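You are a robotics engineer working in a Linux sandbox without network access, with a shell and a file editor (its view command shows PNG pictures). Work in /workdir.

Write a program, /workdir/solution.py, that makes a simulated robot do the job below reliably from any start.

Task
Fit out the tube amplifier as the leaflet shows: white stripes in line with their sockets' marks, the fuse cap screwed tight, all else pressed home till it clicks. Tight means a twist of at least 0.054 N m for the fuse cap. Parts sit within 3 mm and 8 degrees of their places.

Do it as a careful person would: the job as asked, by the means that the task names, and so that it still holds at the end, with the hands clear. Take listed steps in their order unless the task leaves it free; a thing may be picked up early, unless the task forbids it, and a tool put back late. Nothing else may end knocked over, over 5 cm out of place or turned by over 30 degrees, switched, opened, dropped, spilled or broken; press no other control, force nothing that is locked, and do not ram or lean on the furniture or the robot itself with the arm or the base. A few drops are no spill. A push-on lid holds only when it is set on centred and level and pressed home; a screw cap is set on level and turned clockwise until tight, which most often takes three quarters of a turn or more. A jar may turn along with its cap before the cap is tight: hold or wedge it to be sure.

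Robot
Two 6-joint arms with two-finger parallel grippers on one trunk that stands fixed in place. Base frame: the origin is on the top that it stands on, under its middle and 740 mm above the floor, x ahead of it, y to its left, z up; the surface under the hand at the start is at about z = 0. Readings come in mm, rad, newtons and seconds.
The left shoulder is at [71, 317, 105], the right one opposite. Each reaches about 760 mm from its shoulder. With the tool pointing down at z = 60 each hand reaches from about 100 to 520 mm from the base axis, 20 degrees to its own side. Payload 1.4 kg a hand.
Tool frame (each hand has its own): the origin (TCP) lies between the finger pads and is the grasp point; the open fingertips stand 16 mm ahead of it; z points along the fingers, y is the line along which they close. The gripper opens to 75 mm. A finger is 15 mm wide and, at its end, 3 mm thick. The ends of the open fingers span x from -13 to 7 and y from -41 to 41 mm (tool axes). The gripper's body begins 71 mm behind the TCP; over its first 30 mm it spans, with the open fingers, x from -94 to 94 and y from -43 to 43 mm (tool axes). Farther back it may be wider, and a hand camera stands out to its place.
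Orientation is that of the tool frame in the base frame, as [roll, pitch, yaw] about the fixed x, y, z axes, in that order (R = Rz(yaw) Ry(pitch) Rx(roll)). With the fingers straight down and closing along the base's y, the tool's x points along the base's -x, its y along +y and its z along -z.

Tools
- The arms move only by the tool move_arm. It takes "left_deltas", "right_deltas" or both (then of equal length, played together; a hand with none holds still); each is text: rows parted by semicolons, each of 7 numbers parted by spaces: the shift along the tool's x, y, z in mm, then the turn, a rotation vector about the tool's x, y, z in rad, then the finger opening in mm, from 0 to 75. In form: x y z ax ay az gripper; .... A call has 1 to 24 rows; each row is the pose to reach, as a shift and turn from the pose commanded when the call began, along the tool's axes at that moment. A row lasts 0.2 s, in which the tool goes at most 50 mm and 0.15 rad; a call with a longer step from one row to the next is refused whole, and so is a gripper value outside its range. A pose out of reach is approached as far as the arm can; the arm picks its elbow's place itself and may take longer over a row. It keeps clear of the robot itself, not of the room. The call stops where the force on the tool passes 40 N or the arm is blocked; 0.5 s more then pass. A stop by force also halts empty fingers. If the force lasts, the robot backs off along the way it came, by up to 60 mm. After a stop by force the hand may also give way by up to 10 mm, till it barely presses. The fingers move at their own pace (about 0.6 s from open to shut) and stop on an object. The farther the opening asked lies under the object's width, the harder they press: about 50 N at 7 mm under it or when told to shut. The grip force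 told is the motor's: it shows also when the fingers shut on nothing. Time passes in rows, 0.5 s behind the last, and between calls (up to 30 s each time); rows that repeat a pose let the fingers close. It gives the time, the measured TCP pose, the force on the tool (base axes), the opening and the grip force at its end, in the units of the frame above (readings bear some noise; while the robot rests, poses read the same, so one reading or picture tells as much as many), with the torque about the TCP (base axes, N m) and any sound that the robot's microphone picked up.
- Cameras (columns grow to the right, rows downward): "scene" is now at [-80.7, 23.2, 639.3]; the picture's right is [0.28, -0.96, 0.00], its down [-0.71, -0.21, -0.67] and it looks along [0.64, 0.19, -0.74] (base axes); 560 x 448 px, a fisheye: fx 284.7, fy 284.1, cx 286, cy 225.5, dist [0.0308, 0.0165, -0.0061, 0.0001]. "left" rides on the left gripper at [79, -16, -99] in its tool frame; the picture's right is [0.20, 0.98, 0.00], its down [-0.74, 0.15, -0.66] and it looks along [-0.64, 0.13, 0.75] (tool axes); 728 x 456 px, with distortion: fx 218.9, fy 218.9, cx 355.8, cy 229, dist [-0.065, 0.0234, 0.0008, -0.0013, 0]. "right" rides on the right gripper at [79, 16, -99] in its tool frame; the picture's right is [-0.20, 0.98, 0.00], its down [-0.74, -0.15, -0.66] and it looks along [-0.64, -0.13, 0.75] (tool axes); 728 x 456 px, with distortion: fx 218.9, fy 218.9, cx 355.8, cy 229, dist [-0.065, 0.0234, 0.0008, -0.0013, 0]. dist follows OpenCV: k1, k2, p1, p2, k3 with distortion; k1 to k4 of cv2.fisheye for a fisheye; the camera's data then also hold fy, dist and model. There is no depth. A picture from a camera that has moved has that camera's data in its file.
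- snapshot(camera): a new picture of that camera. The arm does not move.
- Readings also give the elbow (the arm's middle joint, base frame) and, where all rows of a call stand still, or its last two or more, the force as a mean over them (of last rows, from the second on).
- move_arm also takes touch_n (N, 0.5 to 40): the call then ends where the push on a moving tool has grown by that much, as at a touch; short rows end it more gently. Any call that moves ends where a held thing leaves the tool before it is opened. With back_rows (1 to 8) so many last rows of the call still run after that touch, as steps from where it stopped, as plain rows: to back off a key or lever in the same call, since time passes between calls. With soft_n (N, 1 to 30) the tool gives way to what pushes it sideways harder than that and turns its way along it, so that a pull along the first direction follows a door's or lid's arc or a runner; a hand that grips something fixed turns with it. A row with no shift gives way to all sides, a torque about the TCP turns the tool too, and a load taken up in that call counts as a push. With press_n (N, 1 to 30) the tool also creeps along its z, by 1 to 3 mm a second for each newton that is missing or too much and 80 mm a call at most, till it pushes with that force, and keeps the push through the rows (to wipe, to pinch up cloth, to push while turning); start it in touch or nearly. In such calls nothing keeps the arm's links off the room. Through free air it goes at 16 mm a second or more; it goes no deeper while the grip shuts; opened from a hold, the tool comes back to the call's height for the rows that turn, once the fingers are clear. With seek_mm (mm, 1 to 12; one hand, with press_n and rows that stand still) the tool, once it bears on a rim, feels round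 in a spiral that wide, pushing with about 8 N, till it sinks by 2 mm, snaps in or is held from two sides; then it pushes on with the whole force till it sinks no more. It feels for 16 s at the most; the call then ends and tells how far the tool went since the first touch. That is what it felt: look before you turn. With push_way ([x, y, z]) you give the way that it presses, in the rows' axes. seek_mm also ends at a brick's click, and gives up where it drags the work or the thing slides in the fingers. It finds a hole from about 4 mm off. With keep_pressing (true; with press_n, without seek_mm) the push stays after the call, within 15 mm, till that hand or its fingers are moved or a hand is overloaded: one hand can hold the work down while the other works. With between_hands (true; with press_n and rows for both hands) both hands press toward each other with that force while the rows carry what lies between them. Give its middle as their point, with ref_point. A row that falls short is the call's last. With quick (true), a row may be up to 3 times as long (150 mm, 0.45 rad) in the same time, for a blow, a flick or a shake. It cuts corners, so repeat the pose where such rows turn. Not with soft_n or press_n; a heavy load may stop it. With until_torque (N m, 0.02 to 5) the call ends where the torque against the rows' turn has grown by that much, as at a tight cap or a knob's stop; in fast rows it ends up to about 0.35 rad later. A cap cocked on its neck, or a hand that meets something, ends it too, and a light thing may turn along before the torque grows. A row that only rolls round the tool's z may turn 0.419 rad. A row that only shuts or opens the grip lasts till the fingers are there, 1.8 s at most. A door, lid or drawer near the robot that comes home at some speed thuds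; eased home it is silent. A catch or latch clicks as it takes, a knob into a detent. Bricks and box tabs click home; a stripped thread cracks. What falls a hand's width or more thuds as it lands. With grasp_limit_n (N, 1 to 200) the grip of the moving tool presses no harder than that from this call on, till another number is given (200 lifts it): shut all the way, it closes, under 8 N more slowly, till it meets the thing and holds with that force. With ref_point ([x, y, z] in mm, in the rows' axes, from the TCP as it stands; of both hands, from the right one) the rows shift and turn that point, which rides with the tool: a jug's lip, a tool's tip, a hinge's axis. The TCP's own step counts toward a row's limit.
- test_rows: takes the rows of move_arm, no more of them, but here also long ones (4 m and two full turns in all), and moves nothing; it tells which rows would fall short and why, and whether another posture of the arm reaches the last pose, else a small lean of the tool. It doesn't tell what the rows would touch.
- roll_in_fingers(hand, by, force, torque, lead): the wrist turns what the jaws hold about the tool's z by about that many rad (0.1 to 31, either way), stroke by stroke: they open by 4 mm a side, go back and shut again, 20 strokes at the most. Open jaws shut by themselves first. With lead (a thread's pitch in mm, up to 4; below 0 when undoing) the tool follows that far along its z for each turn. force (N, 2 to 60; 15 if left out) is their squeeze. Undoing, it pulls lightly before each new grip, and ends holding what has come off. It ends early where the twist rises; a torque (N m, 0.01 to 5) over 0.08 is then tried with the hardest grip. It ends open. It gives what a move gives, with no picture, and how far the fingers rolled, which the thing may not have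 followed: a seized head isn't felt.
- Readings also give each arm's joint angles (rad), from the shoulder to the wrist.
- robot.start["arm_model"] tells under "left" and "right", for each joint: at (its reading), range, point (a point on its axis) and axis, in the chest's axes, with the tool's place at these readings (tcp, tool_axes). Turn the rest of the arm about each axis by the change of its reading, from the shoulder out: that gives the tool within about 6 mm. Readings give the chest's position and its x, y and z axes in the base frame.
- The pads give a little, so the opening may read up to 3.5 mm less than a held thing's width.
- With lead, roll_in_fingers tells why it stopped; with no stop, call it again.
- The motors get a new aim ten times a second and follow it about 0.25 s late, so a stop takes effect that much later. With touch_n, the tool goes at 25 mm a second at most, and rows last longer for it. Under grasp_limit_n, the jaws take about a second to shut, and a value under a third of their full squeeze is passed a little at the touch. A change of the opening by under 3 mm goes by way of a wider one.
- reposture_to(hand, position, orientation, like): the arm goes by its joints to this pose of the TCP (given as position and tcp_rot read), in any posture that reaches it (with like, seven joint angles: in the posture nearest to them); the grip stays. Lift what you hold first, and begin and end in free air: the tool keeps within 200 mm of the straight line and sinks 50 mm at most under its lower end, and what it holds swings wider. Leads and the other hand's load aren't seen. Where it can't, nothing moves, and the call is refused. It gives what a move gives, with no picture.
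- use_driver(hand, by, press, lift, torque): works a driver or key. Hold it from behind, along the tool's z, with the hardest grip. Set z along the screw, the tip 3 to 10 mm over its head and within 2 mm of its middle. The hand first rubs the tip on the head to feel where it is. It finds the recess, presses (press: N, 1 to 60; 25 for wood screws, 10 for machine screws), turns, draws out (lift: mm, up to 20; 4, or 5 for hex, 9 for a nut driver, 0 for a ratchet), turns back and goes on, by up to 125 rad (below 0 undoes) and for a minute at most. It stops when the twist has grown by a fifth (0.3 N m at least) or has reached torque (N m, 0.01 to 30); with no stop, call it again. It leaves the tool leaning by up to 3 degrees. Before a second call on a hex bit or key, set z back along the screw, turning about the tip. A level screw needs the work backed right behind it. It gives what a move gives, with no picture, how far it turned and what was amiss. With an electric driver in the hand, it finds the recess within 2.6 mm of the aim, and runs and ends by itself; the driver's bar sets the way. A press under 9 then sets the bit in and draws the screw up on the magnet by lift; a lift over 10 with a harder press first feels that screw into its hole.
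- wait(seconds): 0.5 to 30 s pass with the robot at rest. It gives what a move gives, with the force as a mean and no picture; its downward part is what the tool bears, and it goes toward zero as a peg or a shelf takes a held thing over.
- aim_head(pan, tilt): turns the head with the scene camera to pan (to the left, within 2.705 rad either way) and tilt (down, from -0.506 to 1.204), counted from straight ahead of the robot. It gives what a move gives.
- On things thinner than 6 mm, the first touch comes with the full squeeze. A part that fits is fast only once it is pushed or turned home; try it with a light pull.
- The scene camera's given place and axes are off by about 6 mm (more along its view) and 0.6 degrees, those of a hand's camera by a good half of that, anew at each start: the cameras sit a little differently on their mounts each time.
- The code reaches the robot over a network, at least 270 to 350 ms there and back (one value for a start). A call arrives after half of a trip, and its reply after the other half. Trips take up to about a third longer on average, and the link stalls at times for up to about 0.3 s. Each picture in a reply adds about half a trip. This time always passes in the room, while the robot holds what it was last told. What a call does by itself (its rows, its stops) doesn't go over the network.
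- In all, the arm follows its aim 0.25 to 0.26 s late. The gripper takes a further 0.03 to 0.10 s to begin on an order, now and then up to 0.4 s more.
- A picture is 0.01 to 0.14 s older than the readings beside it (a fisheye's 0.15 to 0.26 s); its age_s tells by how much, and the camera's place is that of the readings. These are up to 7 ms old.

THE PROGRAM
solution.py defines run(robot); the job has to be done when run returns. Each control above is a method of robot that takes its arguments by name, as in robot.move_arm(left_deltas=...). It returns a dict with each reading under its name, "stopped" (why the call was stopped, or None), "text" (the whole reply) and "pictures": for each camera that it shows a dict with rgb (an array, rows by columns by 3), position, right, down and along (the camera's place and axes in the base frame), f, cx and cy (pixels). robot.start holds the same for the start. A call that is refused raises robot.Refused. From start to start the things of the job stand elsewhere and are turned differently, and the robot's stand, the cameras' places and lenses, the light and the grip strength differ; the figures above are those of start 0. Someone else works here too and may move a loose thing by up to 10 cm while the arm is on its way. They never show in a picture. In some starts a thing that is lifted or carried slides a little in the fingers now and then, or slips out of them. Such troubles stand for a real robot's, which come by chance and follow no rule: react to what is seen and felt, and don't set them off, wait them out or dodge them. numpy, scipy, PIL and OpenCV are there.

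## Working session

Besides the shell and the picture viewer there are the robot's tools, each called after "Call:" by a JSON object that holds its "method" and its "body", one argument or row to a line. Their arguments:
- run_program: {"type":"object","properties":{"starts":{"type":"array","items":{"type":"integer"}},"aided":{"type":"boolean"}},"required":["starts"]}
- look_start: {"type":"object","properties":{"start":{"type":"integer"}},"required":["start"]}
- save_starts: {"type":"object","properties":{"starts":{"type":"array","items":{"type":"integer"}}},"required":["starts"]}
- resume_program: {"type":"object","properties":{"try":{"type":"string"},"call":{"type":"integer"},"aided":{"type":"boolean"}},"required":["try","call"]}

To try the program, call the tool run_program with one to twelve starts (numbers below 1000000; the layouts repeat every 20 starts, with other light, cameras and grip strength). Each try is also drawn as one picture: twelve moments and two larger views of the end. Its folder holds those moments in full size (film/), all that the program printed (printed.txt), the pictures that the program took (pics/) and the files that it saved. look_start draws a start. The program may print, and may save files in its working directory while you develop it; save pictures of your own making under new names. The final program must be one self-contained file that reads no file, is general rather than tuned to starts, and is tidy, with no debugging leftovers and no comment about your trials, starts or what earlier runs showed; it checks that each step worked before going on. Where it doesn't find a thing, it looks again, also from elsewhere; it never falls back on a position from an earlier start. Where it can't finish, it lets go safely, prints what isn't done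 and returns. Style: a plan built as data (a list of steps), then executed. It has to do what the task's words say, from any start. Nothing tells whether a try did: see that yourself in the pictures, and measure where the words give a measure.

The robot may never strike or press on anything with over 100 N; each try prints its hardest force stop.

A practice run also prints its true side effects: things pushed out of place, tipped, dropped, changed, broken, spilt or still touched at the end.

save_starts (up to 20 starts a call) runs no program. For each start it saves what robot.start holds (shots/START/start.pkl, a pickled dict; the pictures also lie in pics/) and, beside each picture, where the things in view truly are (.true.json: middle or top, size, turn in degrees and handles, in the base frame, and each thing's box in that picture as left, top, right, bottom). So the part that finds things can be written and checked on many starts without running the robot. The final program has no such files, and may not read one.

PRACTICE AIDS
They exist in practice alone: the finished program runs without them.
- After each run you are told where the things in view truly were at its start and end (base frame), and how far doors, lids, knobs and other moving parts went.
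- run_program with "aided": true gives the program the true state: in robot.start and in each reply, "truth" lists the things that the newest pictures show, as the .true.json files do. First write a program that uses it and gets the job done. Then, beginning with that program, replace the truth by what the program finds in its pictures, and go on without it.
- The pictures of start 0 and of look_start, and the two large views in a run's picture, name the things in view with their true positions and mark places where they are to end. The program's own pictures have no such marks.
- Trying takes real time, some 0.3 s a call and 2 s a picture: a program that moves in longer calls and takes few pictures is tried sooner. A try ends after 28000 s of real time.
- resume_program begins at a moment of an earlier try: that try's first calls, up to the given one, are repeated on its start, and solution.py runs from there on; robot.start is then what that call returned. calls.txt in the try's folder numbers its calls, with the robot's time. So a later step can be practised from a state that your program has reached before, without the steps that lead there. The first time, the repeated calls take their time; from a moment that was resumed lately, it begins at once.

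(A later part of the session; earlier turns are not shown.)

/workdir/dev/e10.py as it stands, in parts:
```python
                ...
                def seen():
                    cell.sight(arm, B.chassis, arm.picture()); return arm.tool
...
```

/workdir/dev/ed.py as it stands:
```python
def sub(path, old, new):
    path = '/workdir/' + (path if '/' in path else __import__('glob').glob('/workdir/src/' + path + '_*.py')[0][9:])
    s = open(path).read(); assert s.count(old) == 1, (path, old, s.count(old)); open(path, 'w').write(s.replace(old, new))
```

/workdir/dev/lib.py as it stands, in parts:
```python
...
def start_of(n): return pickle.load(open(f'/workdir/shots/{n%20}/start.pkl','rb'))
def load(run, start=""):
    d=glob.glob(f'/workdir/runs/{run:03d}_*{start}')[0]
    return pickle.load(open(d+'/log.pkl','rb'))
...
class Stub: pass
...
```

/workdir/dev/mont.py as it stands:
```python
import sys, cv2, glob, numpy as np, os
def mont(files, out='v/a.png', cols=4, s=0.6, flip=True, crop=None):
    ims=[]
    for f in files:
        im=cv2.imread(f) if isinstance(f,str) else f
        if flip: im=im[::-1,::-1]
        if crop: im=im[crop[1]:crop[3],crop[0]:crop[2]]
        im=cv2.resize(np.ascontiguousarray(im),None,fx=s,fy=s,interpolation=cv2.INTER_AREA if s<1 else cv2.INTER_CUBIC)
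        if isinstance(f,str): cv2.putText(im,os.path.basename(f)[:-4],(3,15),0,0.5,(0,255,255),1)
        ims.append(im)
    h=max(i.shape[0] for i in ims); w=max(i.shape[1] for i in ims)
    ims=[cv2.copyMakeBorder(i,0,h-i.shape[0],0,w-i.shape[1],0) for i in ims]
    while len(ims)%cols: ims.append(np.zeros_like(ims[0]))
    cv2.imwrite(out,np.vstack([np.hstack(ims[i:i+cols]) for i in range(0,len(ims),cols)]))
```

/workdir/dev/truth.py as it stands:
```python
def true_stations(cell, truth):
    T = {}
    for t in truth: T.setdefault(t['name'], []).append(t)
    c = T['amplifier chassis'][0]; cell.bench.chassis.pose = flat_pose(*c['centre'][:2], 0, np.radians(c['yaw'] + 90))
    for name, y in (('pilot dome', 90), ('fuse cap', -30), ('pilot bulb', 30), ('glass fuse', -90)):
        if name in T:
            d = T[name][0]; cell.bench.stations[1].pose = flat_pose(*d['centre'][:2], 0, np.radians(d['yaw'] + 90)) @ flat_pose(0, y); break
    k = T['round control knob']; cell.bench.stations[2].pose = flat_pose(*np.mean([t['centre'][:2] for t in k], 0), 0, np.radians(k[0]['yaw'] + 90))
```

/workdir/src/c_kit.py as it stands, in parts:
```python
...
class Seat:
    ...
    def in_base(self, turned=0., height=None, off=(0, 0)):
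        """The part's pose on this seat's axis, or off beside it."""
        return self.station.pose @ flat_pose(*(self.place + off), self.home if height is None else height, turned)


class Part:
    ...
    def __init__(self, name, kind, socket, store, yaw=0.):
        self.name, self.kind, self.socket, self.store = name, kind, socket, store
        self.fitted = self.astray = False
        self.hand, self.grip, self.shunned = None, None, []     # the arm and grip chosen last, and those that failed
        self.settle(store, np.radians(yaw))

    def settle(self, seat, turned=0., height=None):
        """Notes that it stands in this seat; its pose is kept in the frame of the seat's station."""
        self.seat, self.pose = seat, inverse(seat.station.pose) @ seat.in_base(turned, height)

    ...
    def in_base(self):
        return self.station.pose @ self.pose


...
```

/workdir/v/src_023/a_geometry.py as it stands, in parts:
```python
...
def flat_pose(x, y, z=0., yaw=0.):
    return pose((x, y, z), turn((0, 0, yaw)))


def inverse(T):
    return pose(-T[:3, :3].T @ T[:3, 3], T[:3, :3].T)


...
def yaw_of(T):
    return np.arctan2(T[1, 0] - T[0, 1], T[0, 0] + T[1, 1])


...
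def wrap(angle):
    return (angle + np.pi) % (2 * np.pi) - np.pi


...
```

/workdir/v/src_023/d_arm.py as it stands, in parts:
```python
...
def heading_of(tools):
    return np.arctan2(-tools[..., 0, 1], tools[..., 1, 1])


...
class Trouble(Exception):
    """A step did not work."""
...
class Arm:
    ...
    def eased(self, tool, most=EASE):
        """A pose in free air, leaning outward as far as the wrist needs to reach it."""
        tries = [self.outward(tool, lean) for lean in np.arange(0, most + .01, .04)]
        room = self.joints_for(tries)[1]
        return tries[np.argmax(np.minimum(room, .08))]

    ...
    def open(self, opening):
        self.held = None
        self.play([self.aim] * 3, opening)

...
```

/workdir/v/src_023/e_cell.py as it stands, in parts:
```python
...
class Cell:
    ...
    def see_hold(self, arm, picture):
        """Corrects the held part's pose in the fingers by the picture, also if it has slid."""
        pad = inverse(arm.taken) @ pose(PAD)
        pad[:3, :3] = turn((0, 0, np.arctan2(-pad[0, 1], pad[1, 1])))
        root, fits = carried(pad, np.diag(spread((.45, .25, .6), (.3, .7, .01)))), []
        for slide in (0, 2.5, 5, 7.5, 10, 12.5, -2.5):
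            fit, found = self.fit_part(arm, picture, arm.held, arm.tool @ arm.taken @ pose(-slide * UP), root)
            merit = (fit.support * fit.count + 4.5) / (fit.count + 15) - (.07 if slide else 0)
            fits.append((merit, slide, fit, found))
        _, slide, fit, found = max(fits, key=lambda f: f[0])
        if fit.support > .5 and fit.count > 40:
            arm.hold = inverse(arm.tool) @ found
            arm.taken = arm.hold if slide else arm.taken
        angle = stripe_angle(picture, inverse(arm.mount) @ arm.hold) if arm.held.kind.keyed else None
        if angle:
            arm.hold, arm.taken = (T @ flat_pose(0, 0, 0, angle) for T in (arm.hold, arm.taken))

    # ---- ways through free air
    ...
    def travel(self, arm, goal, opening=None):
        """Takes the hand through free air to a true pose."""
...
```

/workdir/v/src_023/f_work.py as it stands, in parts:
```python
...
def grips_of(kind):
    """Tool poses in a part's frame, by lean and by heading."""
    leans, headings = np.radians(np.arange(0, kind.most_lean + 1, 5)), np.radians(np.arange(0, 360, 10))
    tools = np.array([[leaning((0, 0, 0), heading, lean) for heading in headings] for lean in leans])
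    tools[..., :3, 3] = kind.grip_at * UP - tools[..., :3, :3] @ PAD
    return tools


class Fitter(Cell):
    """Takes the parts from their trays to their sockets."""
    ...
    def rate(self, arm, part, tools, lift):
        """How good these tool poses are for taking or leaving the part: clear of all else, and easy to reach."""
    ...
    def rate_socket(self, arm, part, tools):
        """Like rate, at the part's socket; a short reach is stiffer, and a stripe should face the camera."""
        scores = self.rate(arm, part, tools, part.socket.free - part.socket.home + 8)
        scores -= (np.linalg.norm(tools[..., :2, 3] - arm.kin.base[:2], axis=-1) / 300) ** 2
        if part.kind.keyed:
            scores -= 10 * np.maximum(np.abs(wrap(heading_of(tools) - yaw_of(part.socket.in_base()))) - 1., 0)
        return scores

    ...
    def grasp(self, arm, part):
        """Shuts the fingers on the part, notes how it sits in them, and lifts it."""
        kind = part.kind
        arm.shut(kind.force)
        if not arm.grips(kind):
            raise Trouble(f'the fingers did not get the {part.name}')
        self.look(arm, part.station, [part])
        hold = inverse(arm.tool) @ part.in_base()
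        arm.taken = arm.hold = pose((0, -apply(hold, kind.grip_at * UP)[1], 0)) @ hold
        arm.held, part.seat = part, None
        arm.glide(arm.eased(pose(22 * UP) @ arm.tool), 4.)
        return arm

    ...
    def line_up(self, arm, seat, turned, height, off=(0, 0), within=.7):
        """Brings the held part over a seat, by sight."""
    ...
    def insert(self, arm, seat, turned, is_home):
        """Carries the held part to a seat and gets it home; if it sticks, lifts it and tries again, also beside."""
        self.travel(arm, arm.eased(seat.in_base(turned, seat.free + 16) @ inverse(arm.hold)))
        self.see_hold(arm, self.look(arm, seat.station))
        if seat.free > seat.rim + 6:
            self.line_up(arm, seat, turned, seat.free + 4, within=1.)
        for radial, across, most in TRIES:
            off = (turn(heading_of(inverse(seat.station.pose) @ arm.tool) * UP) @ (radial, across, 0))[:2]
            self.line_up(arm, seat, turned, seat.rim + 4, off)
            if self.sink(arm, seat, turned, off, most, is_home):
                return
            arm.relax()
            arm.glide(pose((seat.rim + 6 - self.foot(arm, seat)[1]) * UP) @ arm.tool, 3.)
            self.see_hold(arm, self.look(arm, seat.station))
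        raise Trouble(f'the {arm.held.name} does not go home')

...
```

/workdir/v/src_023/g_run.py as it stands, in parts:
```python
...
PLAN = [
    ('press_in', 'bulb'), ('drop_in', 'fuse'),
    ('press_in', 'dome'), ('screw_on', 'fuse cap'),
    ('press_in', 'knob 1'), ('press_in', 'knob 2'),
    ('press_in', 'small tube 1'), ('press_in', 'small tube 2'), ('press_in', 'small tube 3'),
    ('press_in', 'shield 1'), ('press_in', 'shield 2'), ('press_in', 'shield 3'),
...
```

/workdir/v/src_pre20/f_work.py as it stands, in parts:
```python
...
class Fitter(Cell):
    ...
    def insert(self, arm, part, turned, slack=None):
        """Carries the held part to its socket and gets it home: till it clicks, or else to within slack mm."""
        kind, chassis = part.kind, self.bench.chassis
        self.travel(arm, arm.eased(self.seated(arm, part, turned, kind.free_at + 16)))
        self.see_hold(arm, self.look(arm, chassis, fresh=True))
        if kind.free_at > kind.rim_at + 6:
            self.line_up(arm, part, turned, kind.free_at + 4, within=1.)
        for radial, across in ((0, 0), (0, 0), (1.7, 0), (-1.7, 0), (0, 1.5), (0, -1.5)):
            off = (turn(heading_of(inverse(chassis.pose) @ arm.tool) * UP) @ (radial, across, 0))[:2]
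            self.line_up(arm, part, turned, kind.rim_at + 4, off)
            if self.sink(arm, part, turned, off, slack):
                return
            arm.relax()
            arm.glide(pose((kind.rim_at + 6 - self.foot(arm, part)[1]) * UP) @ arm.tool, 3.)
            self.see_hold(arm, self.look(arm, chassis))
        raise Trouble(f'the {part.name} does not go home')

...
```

```bash
cd /workdir; cat dev/dry.py; cat dev/dryall.sh; cat dev/ed.py
```

```text
# dry run: kinematics only, perfect sight
exec(open('dev/lib.py').read()); exec(open('dev/truth.py').read())
import traceback, types
class Refused(Exception): pass
class Dry:
    Refused = Refused
    def __init__(s, n):
        s.start = start_of(n); s.t = 0; s.calls = 0; s.pics = 0; s.worst = (99, '')
        s.kin = {h: Kinematics(s.start['arm_model'][h], np.array(s.start['chest position'])) for h in ('left', 'right')}
        s.T = {h: readpose(s.start, h) for h in s.kin}; s.q = {h: s.kin[h].solve(s.T[h], np.array(s.start[h + '_joint angles'])[JOINTS])[0][0] for h in s.kin}
        s.w = {h: 75. for h in s.kin}; s.what = ''; s.leaf = 1e9
    def reply(s, text=''):
        r = dict(stopped=None, text=text, time=s.t)
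        for h in s.kin:
            q7 = np.zeros(7); q7[JOINTS] = s.q[h]
            r.update({h + '_position': s.T[h][:3, 3], h + '_tcp_rot': Rotation.from_matrix(s.T[h][:3, :3]).as_euler('xyz'), h + '_joint angles': q7, h + '_grip_width': s.w[h], h + '_torque': [0, 0, s.twist(h)], h + '_ft_force': [0, 0, 0]})
        return r
    def twist(s, h): return .4 if s.screwed > 14.7 else 0
    screwed = 0
    def move_arm(s, **kw):
        h = 'left' if 'left_deltas' in kw else 'right'; arm = F.left if h == 'left' else F.right
        rows = np.array([r.split() for r in kw[h + '_deltas'].split(';')], float); T0 = last = s.T[h]; s.calls += 1; s.t += .9 + .2 * len(rows); text = ''; Ts = []
        assert len(rows) <= 24
        for r in rows:
            T = T0 @ nudge(r[:6]); d = step_of(inverse(last) @ T); last = T; Ts.append(T)
            if np.linalg.norm(d[:3]) > 50 or np.linalg.norm(d[3:]) > .15 or not 0 <= r[6] <= 75: raise Refused('long row')
            q, ok = s.kin[h].solve(T, s.q[h])
            if not ok[0] or (np.minimum(q - s.kin[h].limits[:, 0], s.kin[h].limits[:, 1] - q) < -.012).any(): print('    REACH', s.what, q, ok)
            if s.what == 'fuse cap' and r[6] == 0 and (T @ arm.hold)[2, 3] < 65 and (T @ arm.hold)[2, 3] > 55: s.screwed += abs(q[0, 5] - s.q[h][5])
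            s.q[h] = q[0]
        s.T[h] = T; part = F.bench.parts.get(s.what)
        B = hand_balls(s.w[h], arm.mount[:3, 3]); g = clearance(np.array(Ts), hand_balls(min(s.w[h], max(r[6], 1)) if r[6] else s.w[h], arm.mount[:3, 3]), F.obstacles(arm, [part] if part else [])).min()
        if s.what not in ('fuse', 'bulb') and g < s.worst[0]: s.worst = (round(float(g), 1), s.what, [f.name for f in traceback.extract_stack()][-5:-2])
        s.w[h] = max(r[6], part.kind.width - 1) if r[6] == 0 else r[6]
        if arm.held and (T @ arm.hold)[2, 3] < arm.held.socket.home + 1 and (T @ arm.hold)[2, 3] > 35: text = 'heard: snap'
        return s.reply(text)
    def aim_head(s, **k): return s.reply()
def look(self, arm, station, *a, **k): R.pics += 1; R.t += .5
Cell.look = look; Cell.confirm = lambda *a, **k: True; Cell.misses = lambda *a, **k: False; Cell.see_hold = lambda *a, **k: None; Cell.sight = lambda *a, **k: True
def _pic(arm): arm.mount_known = True
Arm.picture = _pic; FRICTION = FRICTION * 0
Cell.fit_part = lambda c, arm, pic, part, at, *a, **k: (types.SimpleNamespace(support=.8, count=100), at)
for n in eval(sys.argv[1]):
    R = Dry(n); F = Fitter(R); t0 = time.time()
    Cell.locate_all = lambda c, *a: true_stations(c, json.load(open(f'shots/{n}/pics/000_scene.true.json'))['things'])
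    try:
        F.survey()
        for action, name in PLAN:
            R.what = name; getattr(F, action)(F.bench.parts[name])
        for a in F.arms: F.park(a)
        print(n, 'ok', 'sim %.0f calls %d pics %d' % (R.t, R.calls, R.pics), 'worst gap', R.worst, 'cpu %.0f' % (time.time() - t0), flush=True)
    except Exception as e:
        print(n, 'FAIL', R.what, repr(e), ' < '.join('%s:%d' % (f.name, f.lineno) for f in traceback.extract_tb(e.__traceback__)[::-1]), flush=True)
#!/bin/bash
cd /workdir; export OMP_NUM_THREADS=1
python3 dev/dry.py "range(0,20,2)" > v/p0.txt 2>&1 &
python3 dev/dry.py "range(1,20,2)" > v/p1.txt 2>&1; wait; cat v/p0.txt v/p1.txt | cut -c1-260
def sub(path, old, new):
    path = '/workdir/' + (path if '/' in path else __import__('glob').glob('/workdir/src/' + path + '_*.py')[0][9:])
    s = open(path).read(); assert s.count(old) == 1, (path, old, s.count(old)); open(path, 'w').write(s.replace(old, new))
```

```bash
cd /workdir; export OMP_NUM_THREADS=1; cat > dev/t_land.py <<'EOF'
exec(open('dev/lib.py').read()); exec(open('dev/truth.py').read())
for n in eval(sys.argv[1]):
    r = Stub(); r.start = start_of(n); F = Fitter(r)
    true_stations(F, json.load(open(f'shots/{n}/pics/000_scene.true.json'))['things'])
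    line = '%2d' % n
    for _, name in PLAN:
        part = F.bench.parts[name]
        if part.kind.keyed:
            grips = grips_of(part.kind); rows = []
            for arm in F.arms:
                take = F.rate(arm, part, part.in_base() @ grips, 22)
                if np.isfinite(take).any():
                    tools = part.socket.in_base() @ grips
                    put = F.rate(arm, part, tools, part.socket.free - part.socket.home + 8) - (np.linalg.norm(tools[..., :2, 3] - arm.kin.base[:2], axis=-1) / 300) ** 2
                    total = take + put - np.arange(len(grips))[:, None]
                    eye = (grips @ arm.mount)[..., :3, 3]; seen = np.degrees(wrap(np.arctan2(eye[..., 1], eye[..., 0]) - np.pi))
                    rows += [(t, s, arm.name[0]) for t, s in zip(total.ravel(), seen.ravel()) if np.isfinite(t)]
            line += ' | ' + name[:3] + ' ' + ' '.join('%s%+.0f:%.0f' % (b[2], b[1], b[0]) for b in [max((r for r in rows if abs(r[1]) < lim), default=(-999, 0, '-')) for lim in (180, 50)])
        part.settle(part.socket)
    print(line, flush=True)
EOF
python3 dev/t_land.py "range(0,20,2)" > v/p0.txt 2>&1 & python3 dev/t_land.py "range(1,20,2)" > v/p1.txt 2>&1; wait; cat v/p0.txt v/p1.txt | sort -n | head -30
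```

```text
 0 | rec l-72:-16 l-43:-17 | cap l+7:-18 l+7:-18 | out r+11:-17 r+11:-17 | out r+52:-16 l-33:-18
 1 | rec l-72:-17 l-42:-17 | cap l+7:-18 l+7:-18 | out r+12:-23 r+12:-23 | out r+52:-16 l-33:-17
 2 | rec l-82:-15 l-43:-16 | cap l+7:-19 l+7:-19 | out r-17:-21 r-17:-21 | out l-43:-16 l-43:-16
 3 | rec l-82:-16 l-42:-17 | cap l+7:-19 l+7:-19 | out r+2:-19 r+2:-19 | out l-33:-17 l-33:-17
 4 | rec l-42:-19 l-42:-19 | cap l+7:-17 l+7:-17 | out r+3:-22 r+3:-22 | out l-23:-19 l-23:-19
 5 | rec l-72:-17 l-42:-18 | cap l+7:-18 l+7:-18 | out r+3:-20 r+3:-20 | out l-33:-18 l-33:-18
 6 | rec l-63:-20 l-43:-26 | cap l+7:-20 l+7:-20 | out r-17:-24 r-17:-24 | out r+52:-17 r+42:-20
 7 | rec l-72:-17 l-43:-18 | cap l+7:-18 l+7:-18 | out r+2:-20 r+2:-20 | out r+52:-17 l-33:-17
 8 | rec l-82:-16 l-42:-16 | cap l+7:-18 l+7:-18 | out r+12:-19 r+12:-19 | out r+52:-15 r+42:-16
 9 | rec l-42:-18 l-42:-18 | cap l+7:-16 l+7:-16 | out r+12:-26 r+12:-26 | out r+52:-17 l-33:-18
10 | rec l-63:-18 l-43:-18 | cap l+7:-17 l+7:-17 | out r+12:-31 r+12:-31 | out l-33:-17 l-33:-17
11 | rec l-72:-17 l-42:-17 | cap l+7:-18 l+7:-18 | out r-7:-24 r-7:-24 | out l-43:-16 l-43:-16
12 | rec l-73:-17 l-43:-18 | cap l+7:-19 l+7:-19 | out r-7:-21 r-7:-21 | out l-33:-17 l-33:-17
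13 | rec l-83:-19 l-43:-25 | cap l+7:-20 l+7:-20 | out r-17:-23 r-17:-23 | out r+52:-18 r+42:-19
14 | rec l-63:-19 l-43:-19 | cap l+7:-17 l+7:-17 | out r+3:-21 r+3:-21 | out r+52:-17 l-23:-19
15 | rec l-72:-17 l-42:-18 | cap l+7:-18 l+7:-18 | out r+2:-21 r+2:-21 | out r+52:-17 l-33:-17
16 | rec l-43:-19 l-43:-19 | cap l+7:-18 l+7:-18 | out r+3:-23 r+3:-23 | out r+52:-18 l-33:-18
17 | rec l-63:-19 l-43:-19 | cap l+7:-17 l+7:-17 | out r+22:-36 r+22:-36 | out r+52:-18 l-33:-18
18 | rec l-42:-18 l-42:-18 | cap l+7:-16 l+7:-16 | out r+22:-29 r+22:-29 | out r+52:-17 l-33:-18
19 | rec l-82:-15 l-43:-17 | cap l+7:-20 l+7:-20 | out r+2:-19 r+2:-19 | out l-33:-18 l-33:-18
```

```bash
cd /workdir; export OMP_NUM_THREADS=1; grep -h "stripe None" runs/0{17,18,19,20}_*/log.txt | wc -l; grep -h "  stripe" runs/0{17,18,19,20}_*/log.txt | wc -l; cat > dev/e1.py <<'EOF'
exec(open('/workdir/dev/ed.py').read())
sub('f', '''            scores -= 10 * np.maximum(np.abs(wrap(heading_of(tools) - yaw_of(part.socket.in_base()))) - 1., 0)
''', '''            eye = (inverse(part.socket.in_base()) @ tools @ arm.mount)[..., :3, 3]
            aside = np.abs(np.arctan2(eye[..., 1], -eye[..., 0]))
            scores -= 15 * np.maximum(aside - .78, 0) + 20 * (aside > 1.)
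''')
sub('c', "self.fitted = self.astray = False", "self.fitted = self.astray = self.stripe_seen = False")
sub('e', '''        if angle:
            arm.hold, arm.taken = (T @ flat_pose(0, 0, 0, angle) for T in (arm.hold, arm.taken))
''', '''        if angle is not None:
            arm.hold, arm.taken = (T @ flat_pose(0, 0, 0, angle) for T in (arm.hold, arm.taken))
            arm.held.stripe_seen = True
''')
sub('f', "arm.held, part.seat = part, None", "arm.held, part.seat, part.stripe_seen = part, None, False")
sub('f', '''            self.line_up(arm, seat, turned, seat.rim + 4, off)
''', '''            self.line_up(arm, seat, turned, seat.rim + 4, off)
            if seat is part.socket and part.kind.keyed and not part.stripe_seen:
                raise Trouble(f"the {part.name}'s stripe is not to be seen")
''')
sub('f', '''        self.travel(arm, arm.eased(seat.in_base(turned, seat.free + 16) @ inverse(arm.hold)))
''', '''        part = arm.held
        self.travel(arm, arm.eased(seat.in_base(turned, seat.free + 16) @ inverse(arm.hold)))
''')
sub('f', "raise Trouble(f'the {arm.held.name} does not go home')", "raise Trouble(f'the {part.name} does not go home')")
sub('dev/dry.py', "Cell.see_hold = lambda *a, **k: None", "Cell.see_hold = lambda c, arm, *a, **k: setattr(arm.held, 'stripe_seen', True)")
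EOF
python3 dev/e1.py; time dev/dryall.sh | head -40
```

```text
1
311
0 ok sim 854 calls 325 pics 107 worst gap (1.7, 'fuse cap', ['screw_on', 'tighten', 'turn_cap']) cpu 15
2 ok sim 882 calls 336 pics 108 worst gap (1.8, 'fuse cap', ['screw_on', 'tighten', 'turn_cap']) cpu 16
4 ok sim 849 calls 326 pics 107 worst gap (1.7, 'fuse cap', ['screw_on', 'tighten', 'turn_cap']) cpu 16
6 ok sim 845 calls 325 pics 107 worst gap (1.7, 'fuse cap', ['screw_on', 'tighten', 'turn_cap']) cpu 16
8 ok sim 851 calls 327 pics 107 worst gap (1.8, 'fuse cap', ['screw_on', 'tighten', 'turn_cap']) cpu 15
10 ok sim 859 calls 329 pics 107 worst gap (1.8, 'fuse cap', ['screw_on', 'tighten', 'turn_cap']) cpu 15
12 ok sim 857 calls 327 pics 107 worst gap (1.7, 'fuse cap', ['screw_on', 'tighten', 'turn_cap']) cpu 15
14 ok sim 851 calls 326 pics 107 worst gap (1.7, 'fuse cap', ['screw_on', 'tighten', 'turn_cap']) cpu 15
16 ok sim 851 calls 327 pics 107 worst gap (1.7, 'fuse cap', ['screw_on', 'tighten', 'turn_cap']) cpu 15
18 ok sim 839 calls 324 pics 107 worst gap (1.7, 'fuse cap', ['screw_on', 'tighten', 'turn_cap']) cpu 15
1 ok sim 867 calls 330 pics 107 worst gap (1.8, 'fuse cap', ['screw_on', 'tighten', 'turn_cap']) cpu 16
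3 ok sim 851 calls 325 pics 107 worst gap (1.7, 'fuse cap', ['screw_on', 'tighten', 'turn_cap']) cpu 16
5 ok sim 856 calls 329 pics 107 worst gap (1.8, 'fuse cap', ['screw_on', 'tighten', 'turn_cap']) cpu 15
7 ok sim 858 calls 329 pics 107 worst gap (1.8, 'fuse cap', ['screw_on', 'tighten', 'turn_cap']) cpu 16
9 ok sim 841 calls 326 pics 107 worst gap (1.7, 'fuse cap', ['screw_on', 'tighten', 'turn_cap']) cpu 16
11 ok sim 876 calls 337 pics 108 worst gap (1.8, 'fuse cap', ['screw_on', 'tighten', 'turn_cap']) cpu 16
13 ok sim 848 calls 326 pics 107 worst gap (1.8, 'fuse cap', ['screw_on', 'tighten', 'turn_cap']) cpu 16
15 ok sim 856 calls 329 pics 107 worst gap (1.8, 'fuse cap', ['screw_on', 'tighten', 'turn_cap']) cpu 15
17 ok sim 859 calls 329 pics 107 worst gap (1.7, 'fuse cap', ['screw_on', 'tighten', 'turn_cap']) cpu 15
19 ok sim 855 calls 326 pics 107 worst gap (1.7, 'fuse cap', ['screw_on', 'tighten', 'turn_cap']) cpu 16
real	2m37.471s
user	5m5.939s
sys	0m3.483s
```

```bash
cd /workdir; grep -B3 -A3 "stripe None" runs/0{17,18,19,20}_*/log.txt | cut -c1-220; 
cat > dev/head.txt <<'EOF'
"""Fits out the tube amplifier: sixteen parts go from two trays into the chassis, in the leaflet's order.

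The chassis, the trays and the parts are found by fitting models of their edges to the cameras' pictures. As the
arms' readings are off by millimetres and degrees, each hand steers by what its own camera sees. A part counts as
fitted when it has clicked (the cap: when it is tight) and a picture then shows it in its socket.

Lengths are in mm, angles in rad. PLAN, at the end, lists the steps.
"""
EOF
cat > dev/final.sh <<'EOF'
#!/bin/bash
cd /workdir; cat dev/head.txt src/[a-y]_*.py > solution.py; python3 -m py_compile solution.py && awk 'length > 120 {print FILENAME": "FNR}' solution.py; wc -l solution.py; md5sum solution.py
EOF
chmod +x dev/final.sh; dev/final.sh; grep -n -B3 "^# ------" solution.py | cut -c1-100 | head -80; python3 -m pyflakes solution.py 2>&1 | head; python3 -m pycodestyle --max-line-length=120 solution.py 2>&1 | head
```

```text
runs/019_start28/log.txt-[ 501 1083.0]    sight right chassis fresh support 0.62 n 1331 [ 0.19  1.91  0.05  0.26  0.51 -0.32]
runs/019_start28/log.txt-[ 501 1083.0]       fit_part output tube 2 support 0.26 n 396 [ 0.28 -1.48  0.62 -1.22  0.29  0.  ]
runs/019_start28/log.txt-[ 501 1083.0]       fit_part output tube 2 support 0.58 n 405 [-0.62  0.12 -8.27  0.45  0.21  0.  ]
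runs/019_start28/log.txt:[ 501 1083.0]       stripe None seen from 52
runs/019_start28/log.txt-[ 501 1083.0]    hold step [0. 0. 0. 0. 0. 0.] foot [-2.69 -2.87 25.03] | truth output tube minus mine [-0.67  0.73 -9.02] tilt 1/0.9 yaw 4/0
runs/019_start28/log.txt-[ 504 1092.2]    approach miss [-0.55  0.21  0.55] sag [-0.65 -1.51 -5.5   6.45  3.58  3.16]
runs/019_start28/log.txt-[ 505 1092.2]    sight right chassis  support 0.64 n 1281 [ 0.29 -1.12 -0.05 -0.03  0.1   0.24]
1667 solution.py
b5a31740d0df68b90d1e95cd2251a2df  solution.py
14-UP = np.array([0., 0., 1.])
15-
16-
17:# ---------------------------------------------------------------- poses (4 x 4, mm)
--
74-    return np.r_[np.broadcast_to(mm, 3), np.radians(np.broadcast_to(degrees, 3))]
75-
76-
77:# ---------------------------------------------------------------- solids
--
203-    return rows
204-
205-
206:# ---------------------------------------------------------------- pictures
--
440-    return np.vstack([R @ root[:3] + np.cross(p, turns.T).T, turns])
441-
442-
443:# ---------------------------------------------------------------- the kit (x to the back, y to 
--
621-        return found + [(p.in_base(), p.kind.solids) for p in self.parts.values() if p.station a
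622-
623-
624:# ---------------------------------------------------------------- the gripper (tool frame)
--
705-    return gaps.min(1)
706-
707-
708:# ---------------------------------------------------------------- the arms
--
962-        return np.vstack([hand_balls(self.width, self.mount[:3, 3]), np.c_[apply(self.hold, load
963-
964-
965:# ---------------------------------------------------------------- seeing and moving
--
1253-        self.park(self.right)
1254-
1255-
1256:# ---------------------------------------------------------------- the work
--
1641-                print(f'while clearing the {arm.name} hand: {trouble}')
1642-
1643-
1644:# ---------------------------------------------------------------- the plan, in the leaflet's o
python3.13: No module named pyflakes
python3.13: No module named pycodestyle
```

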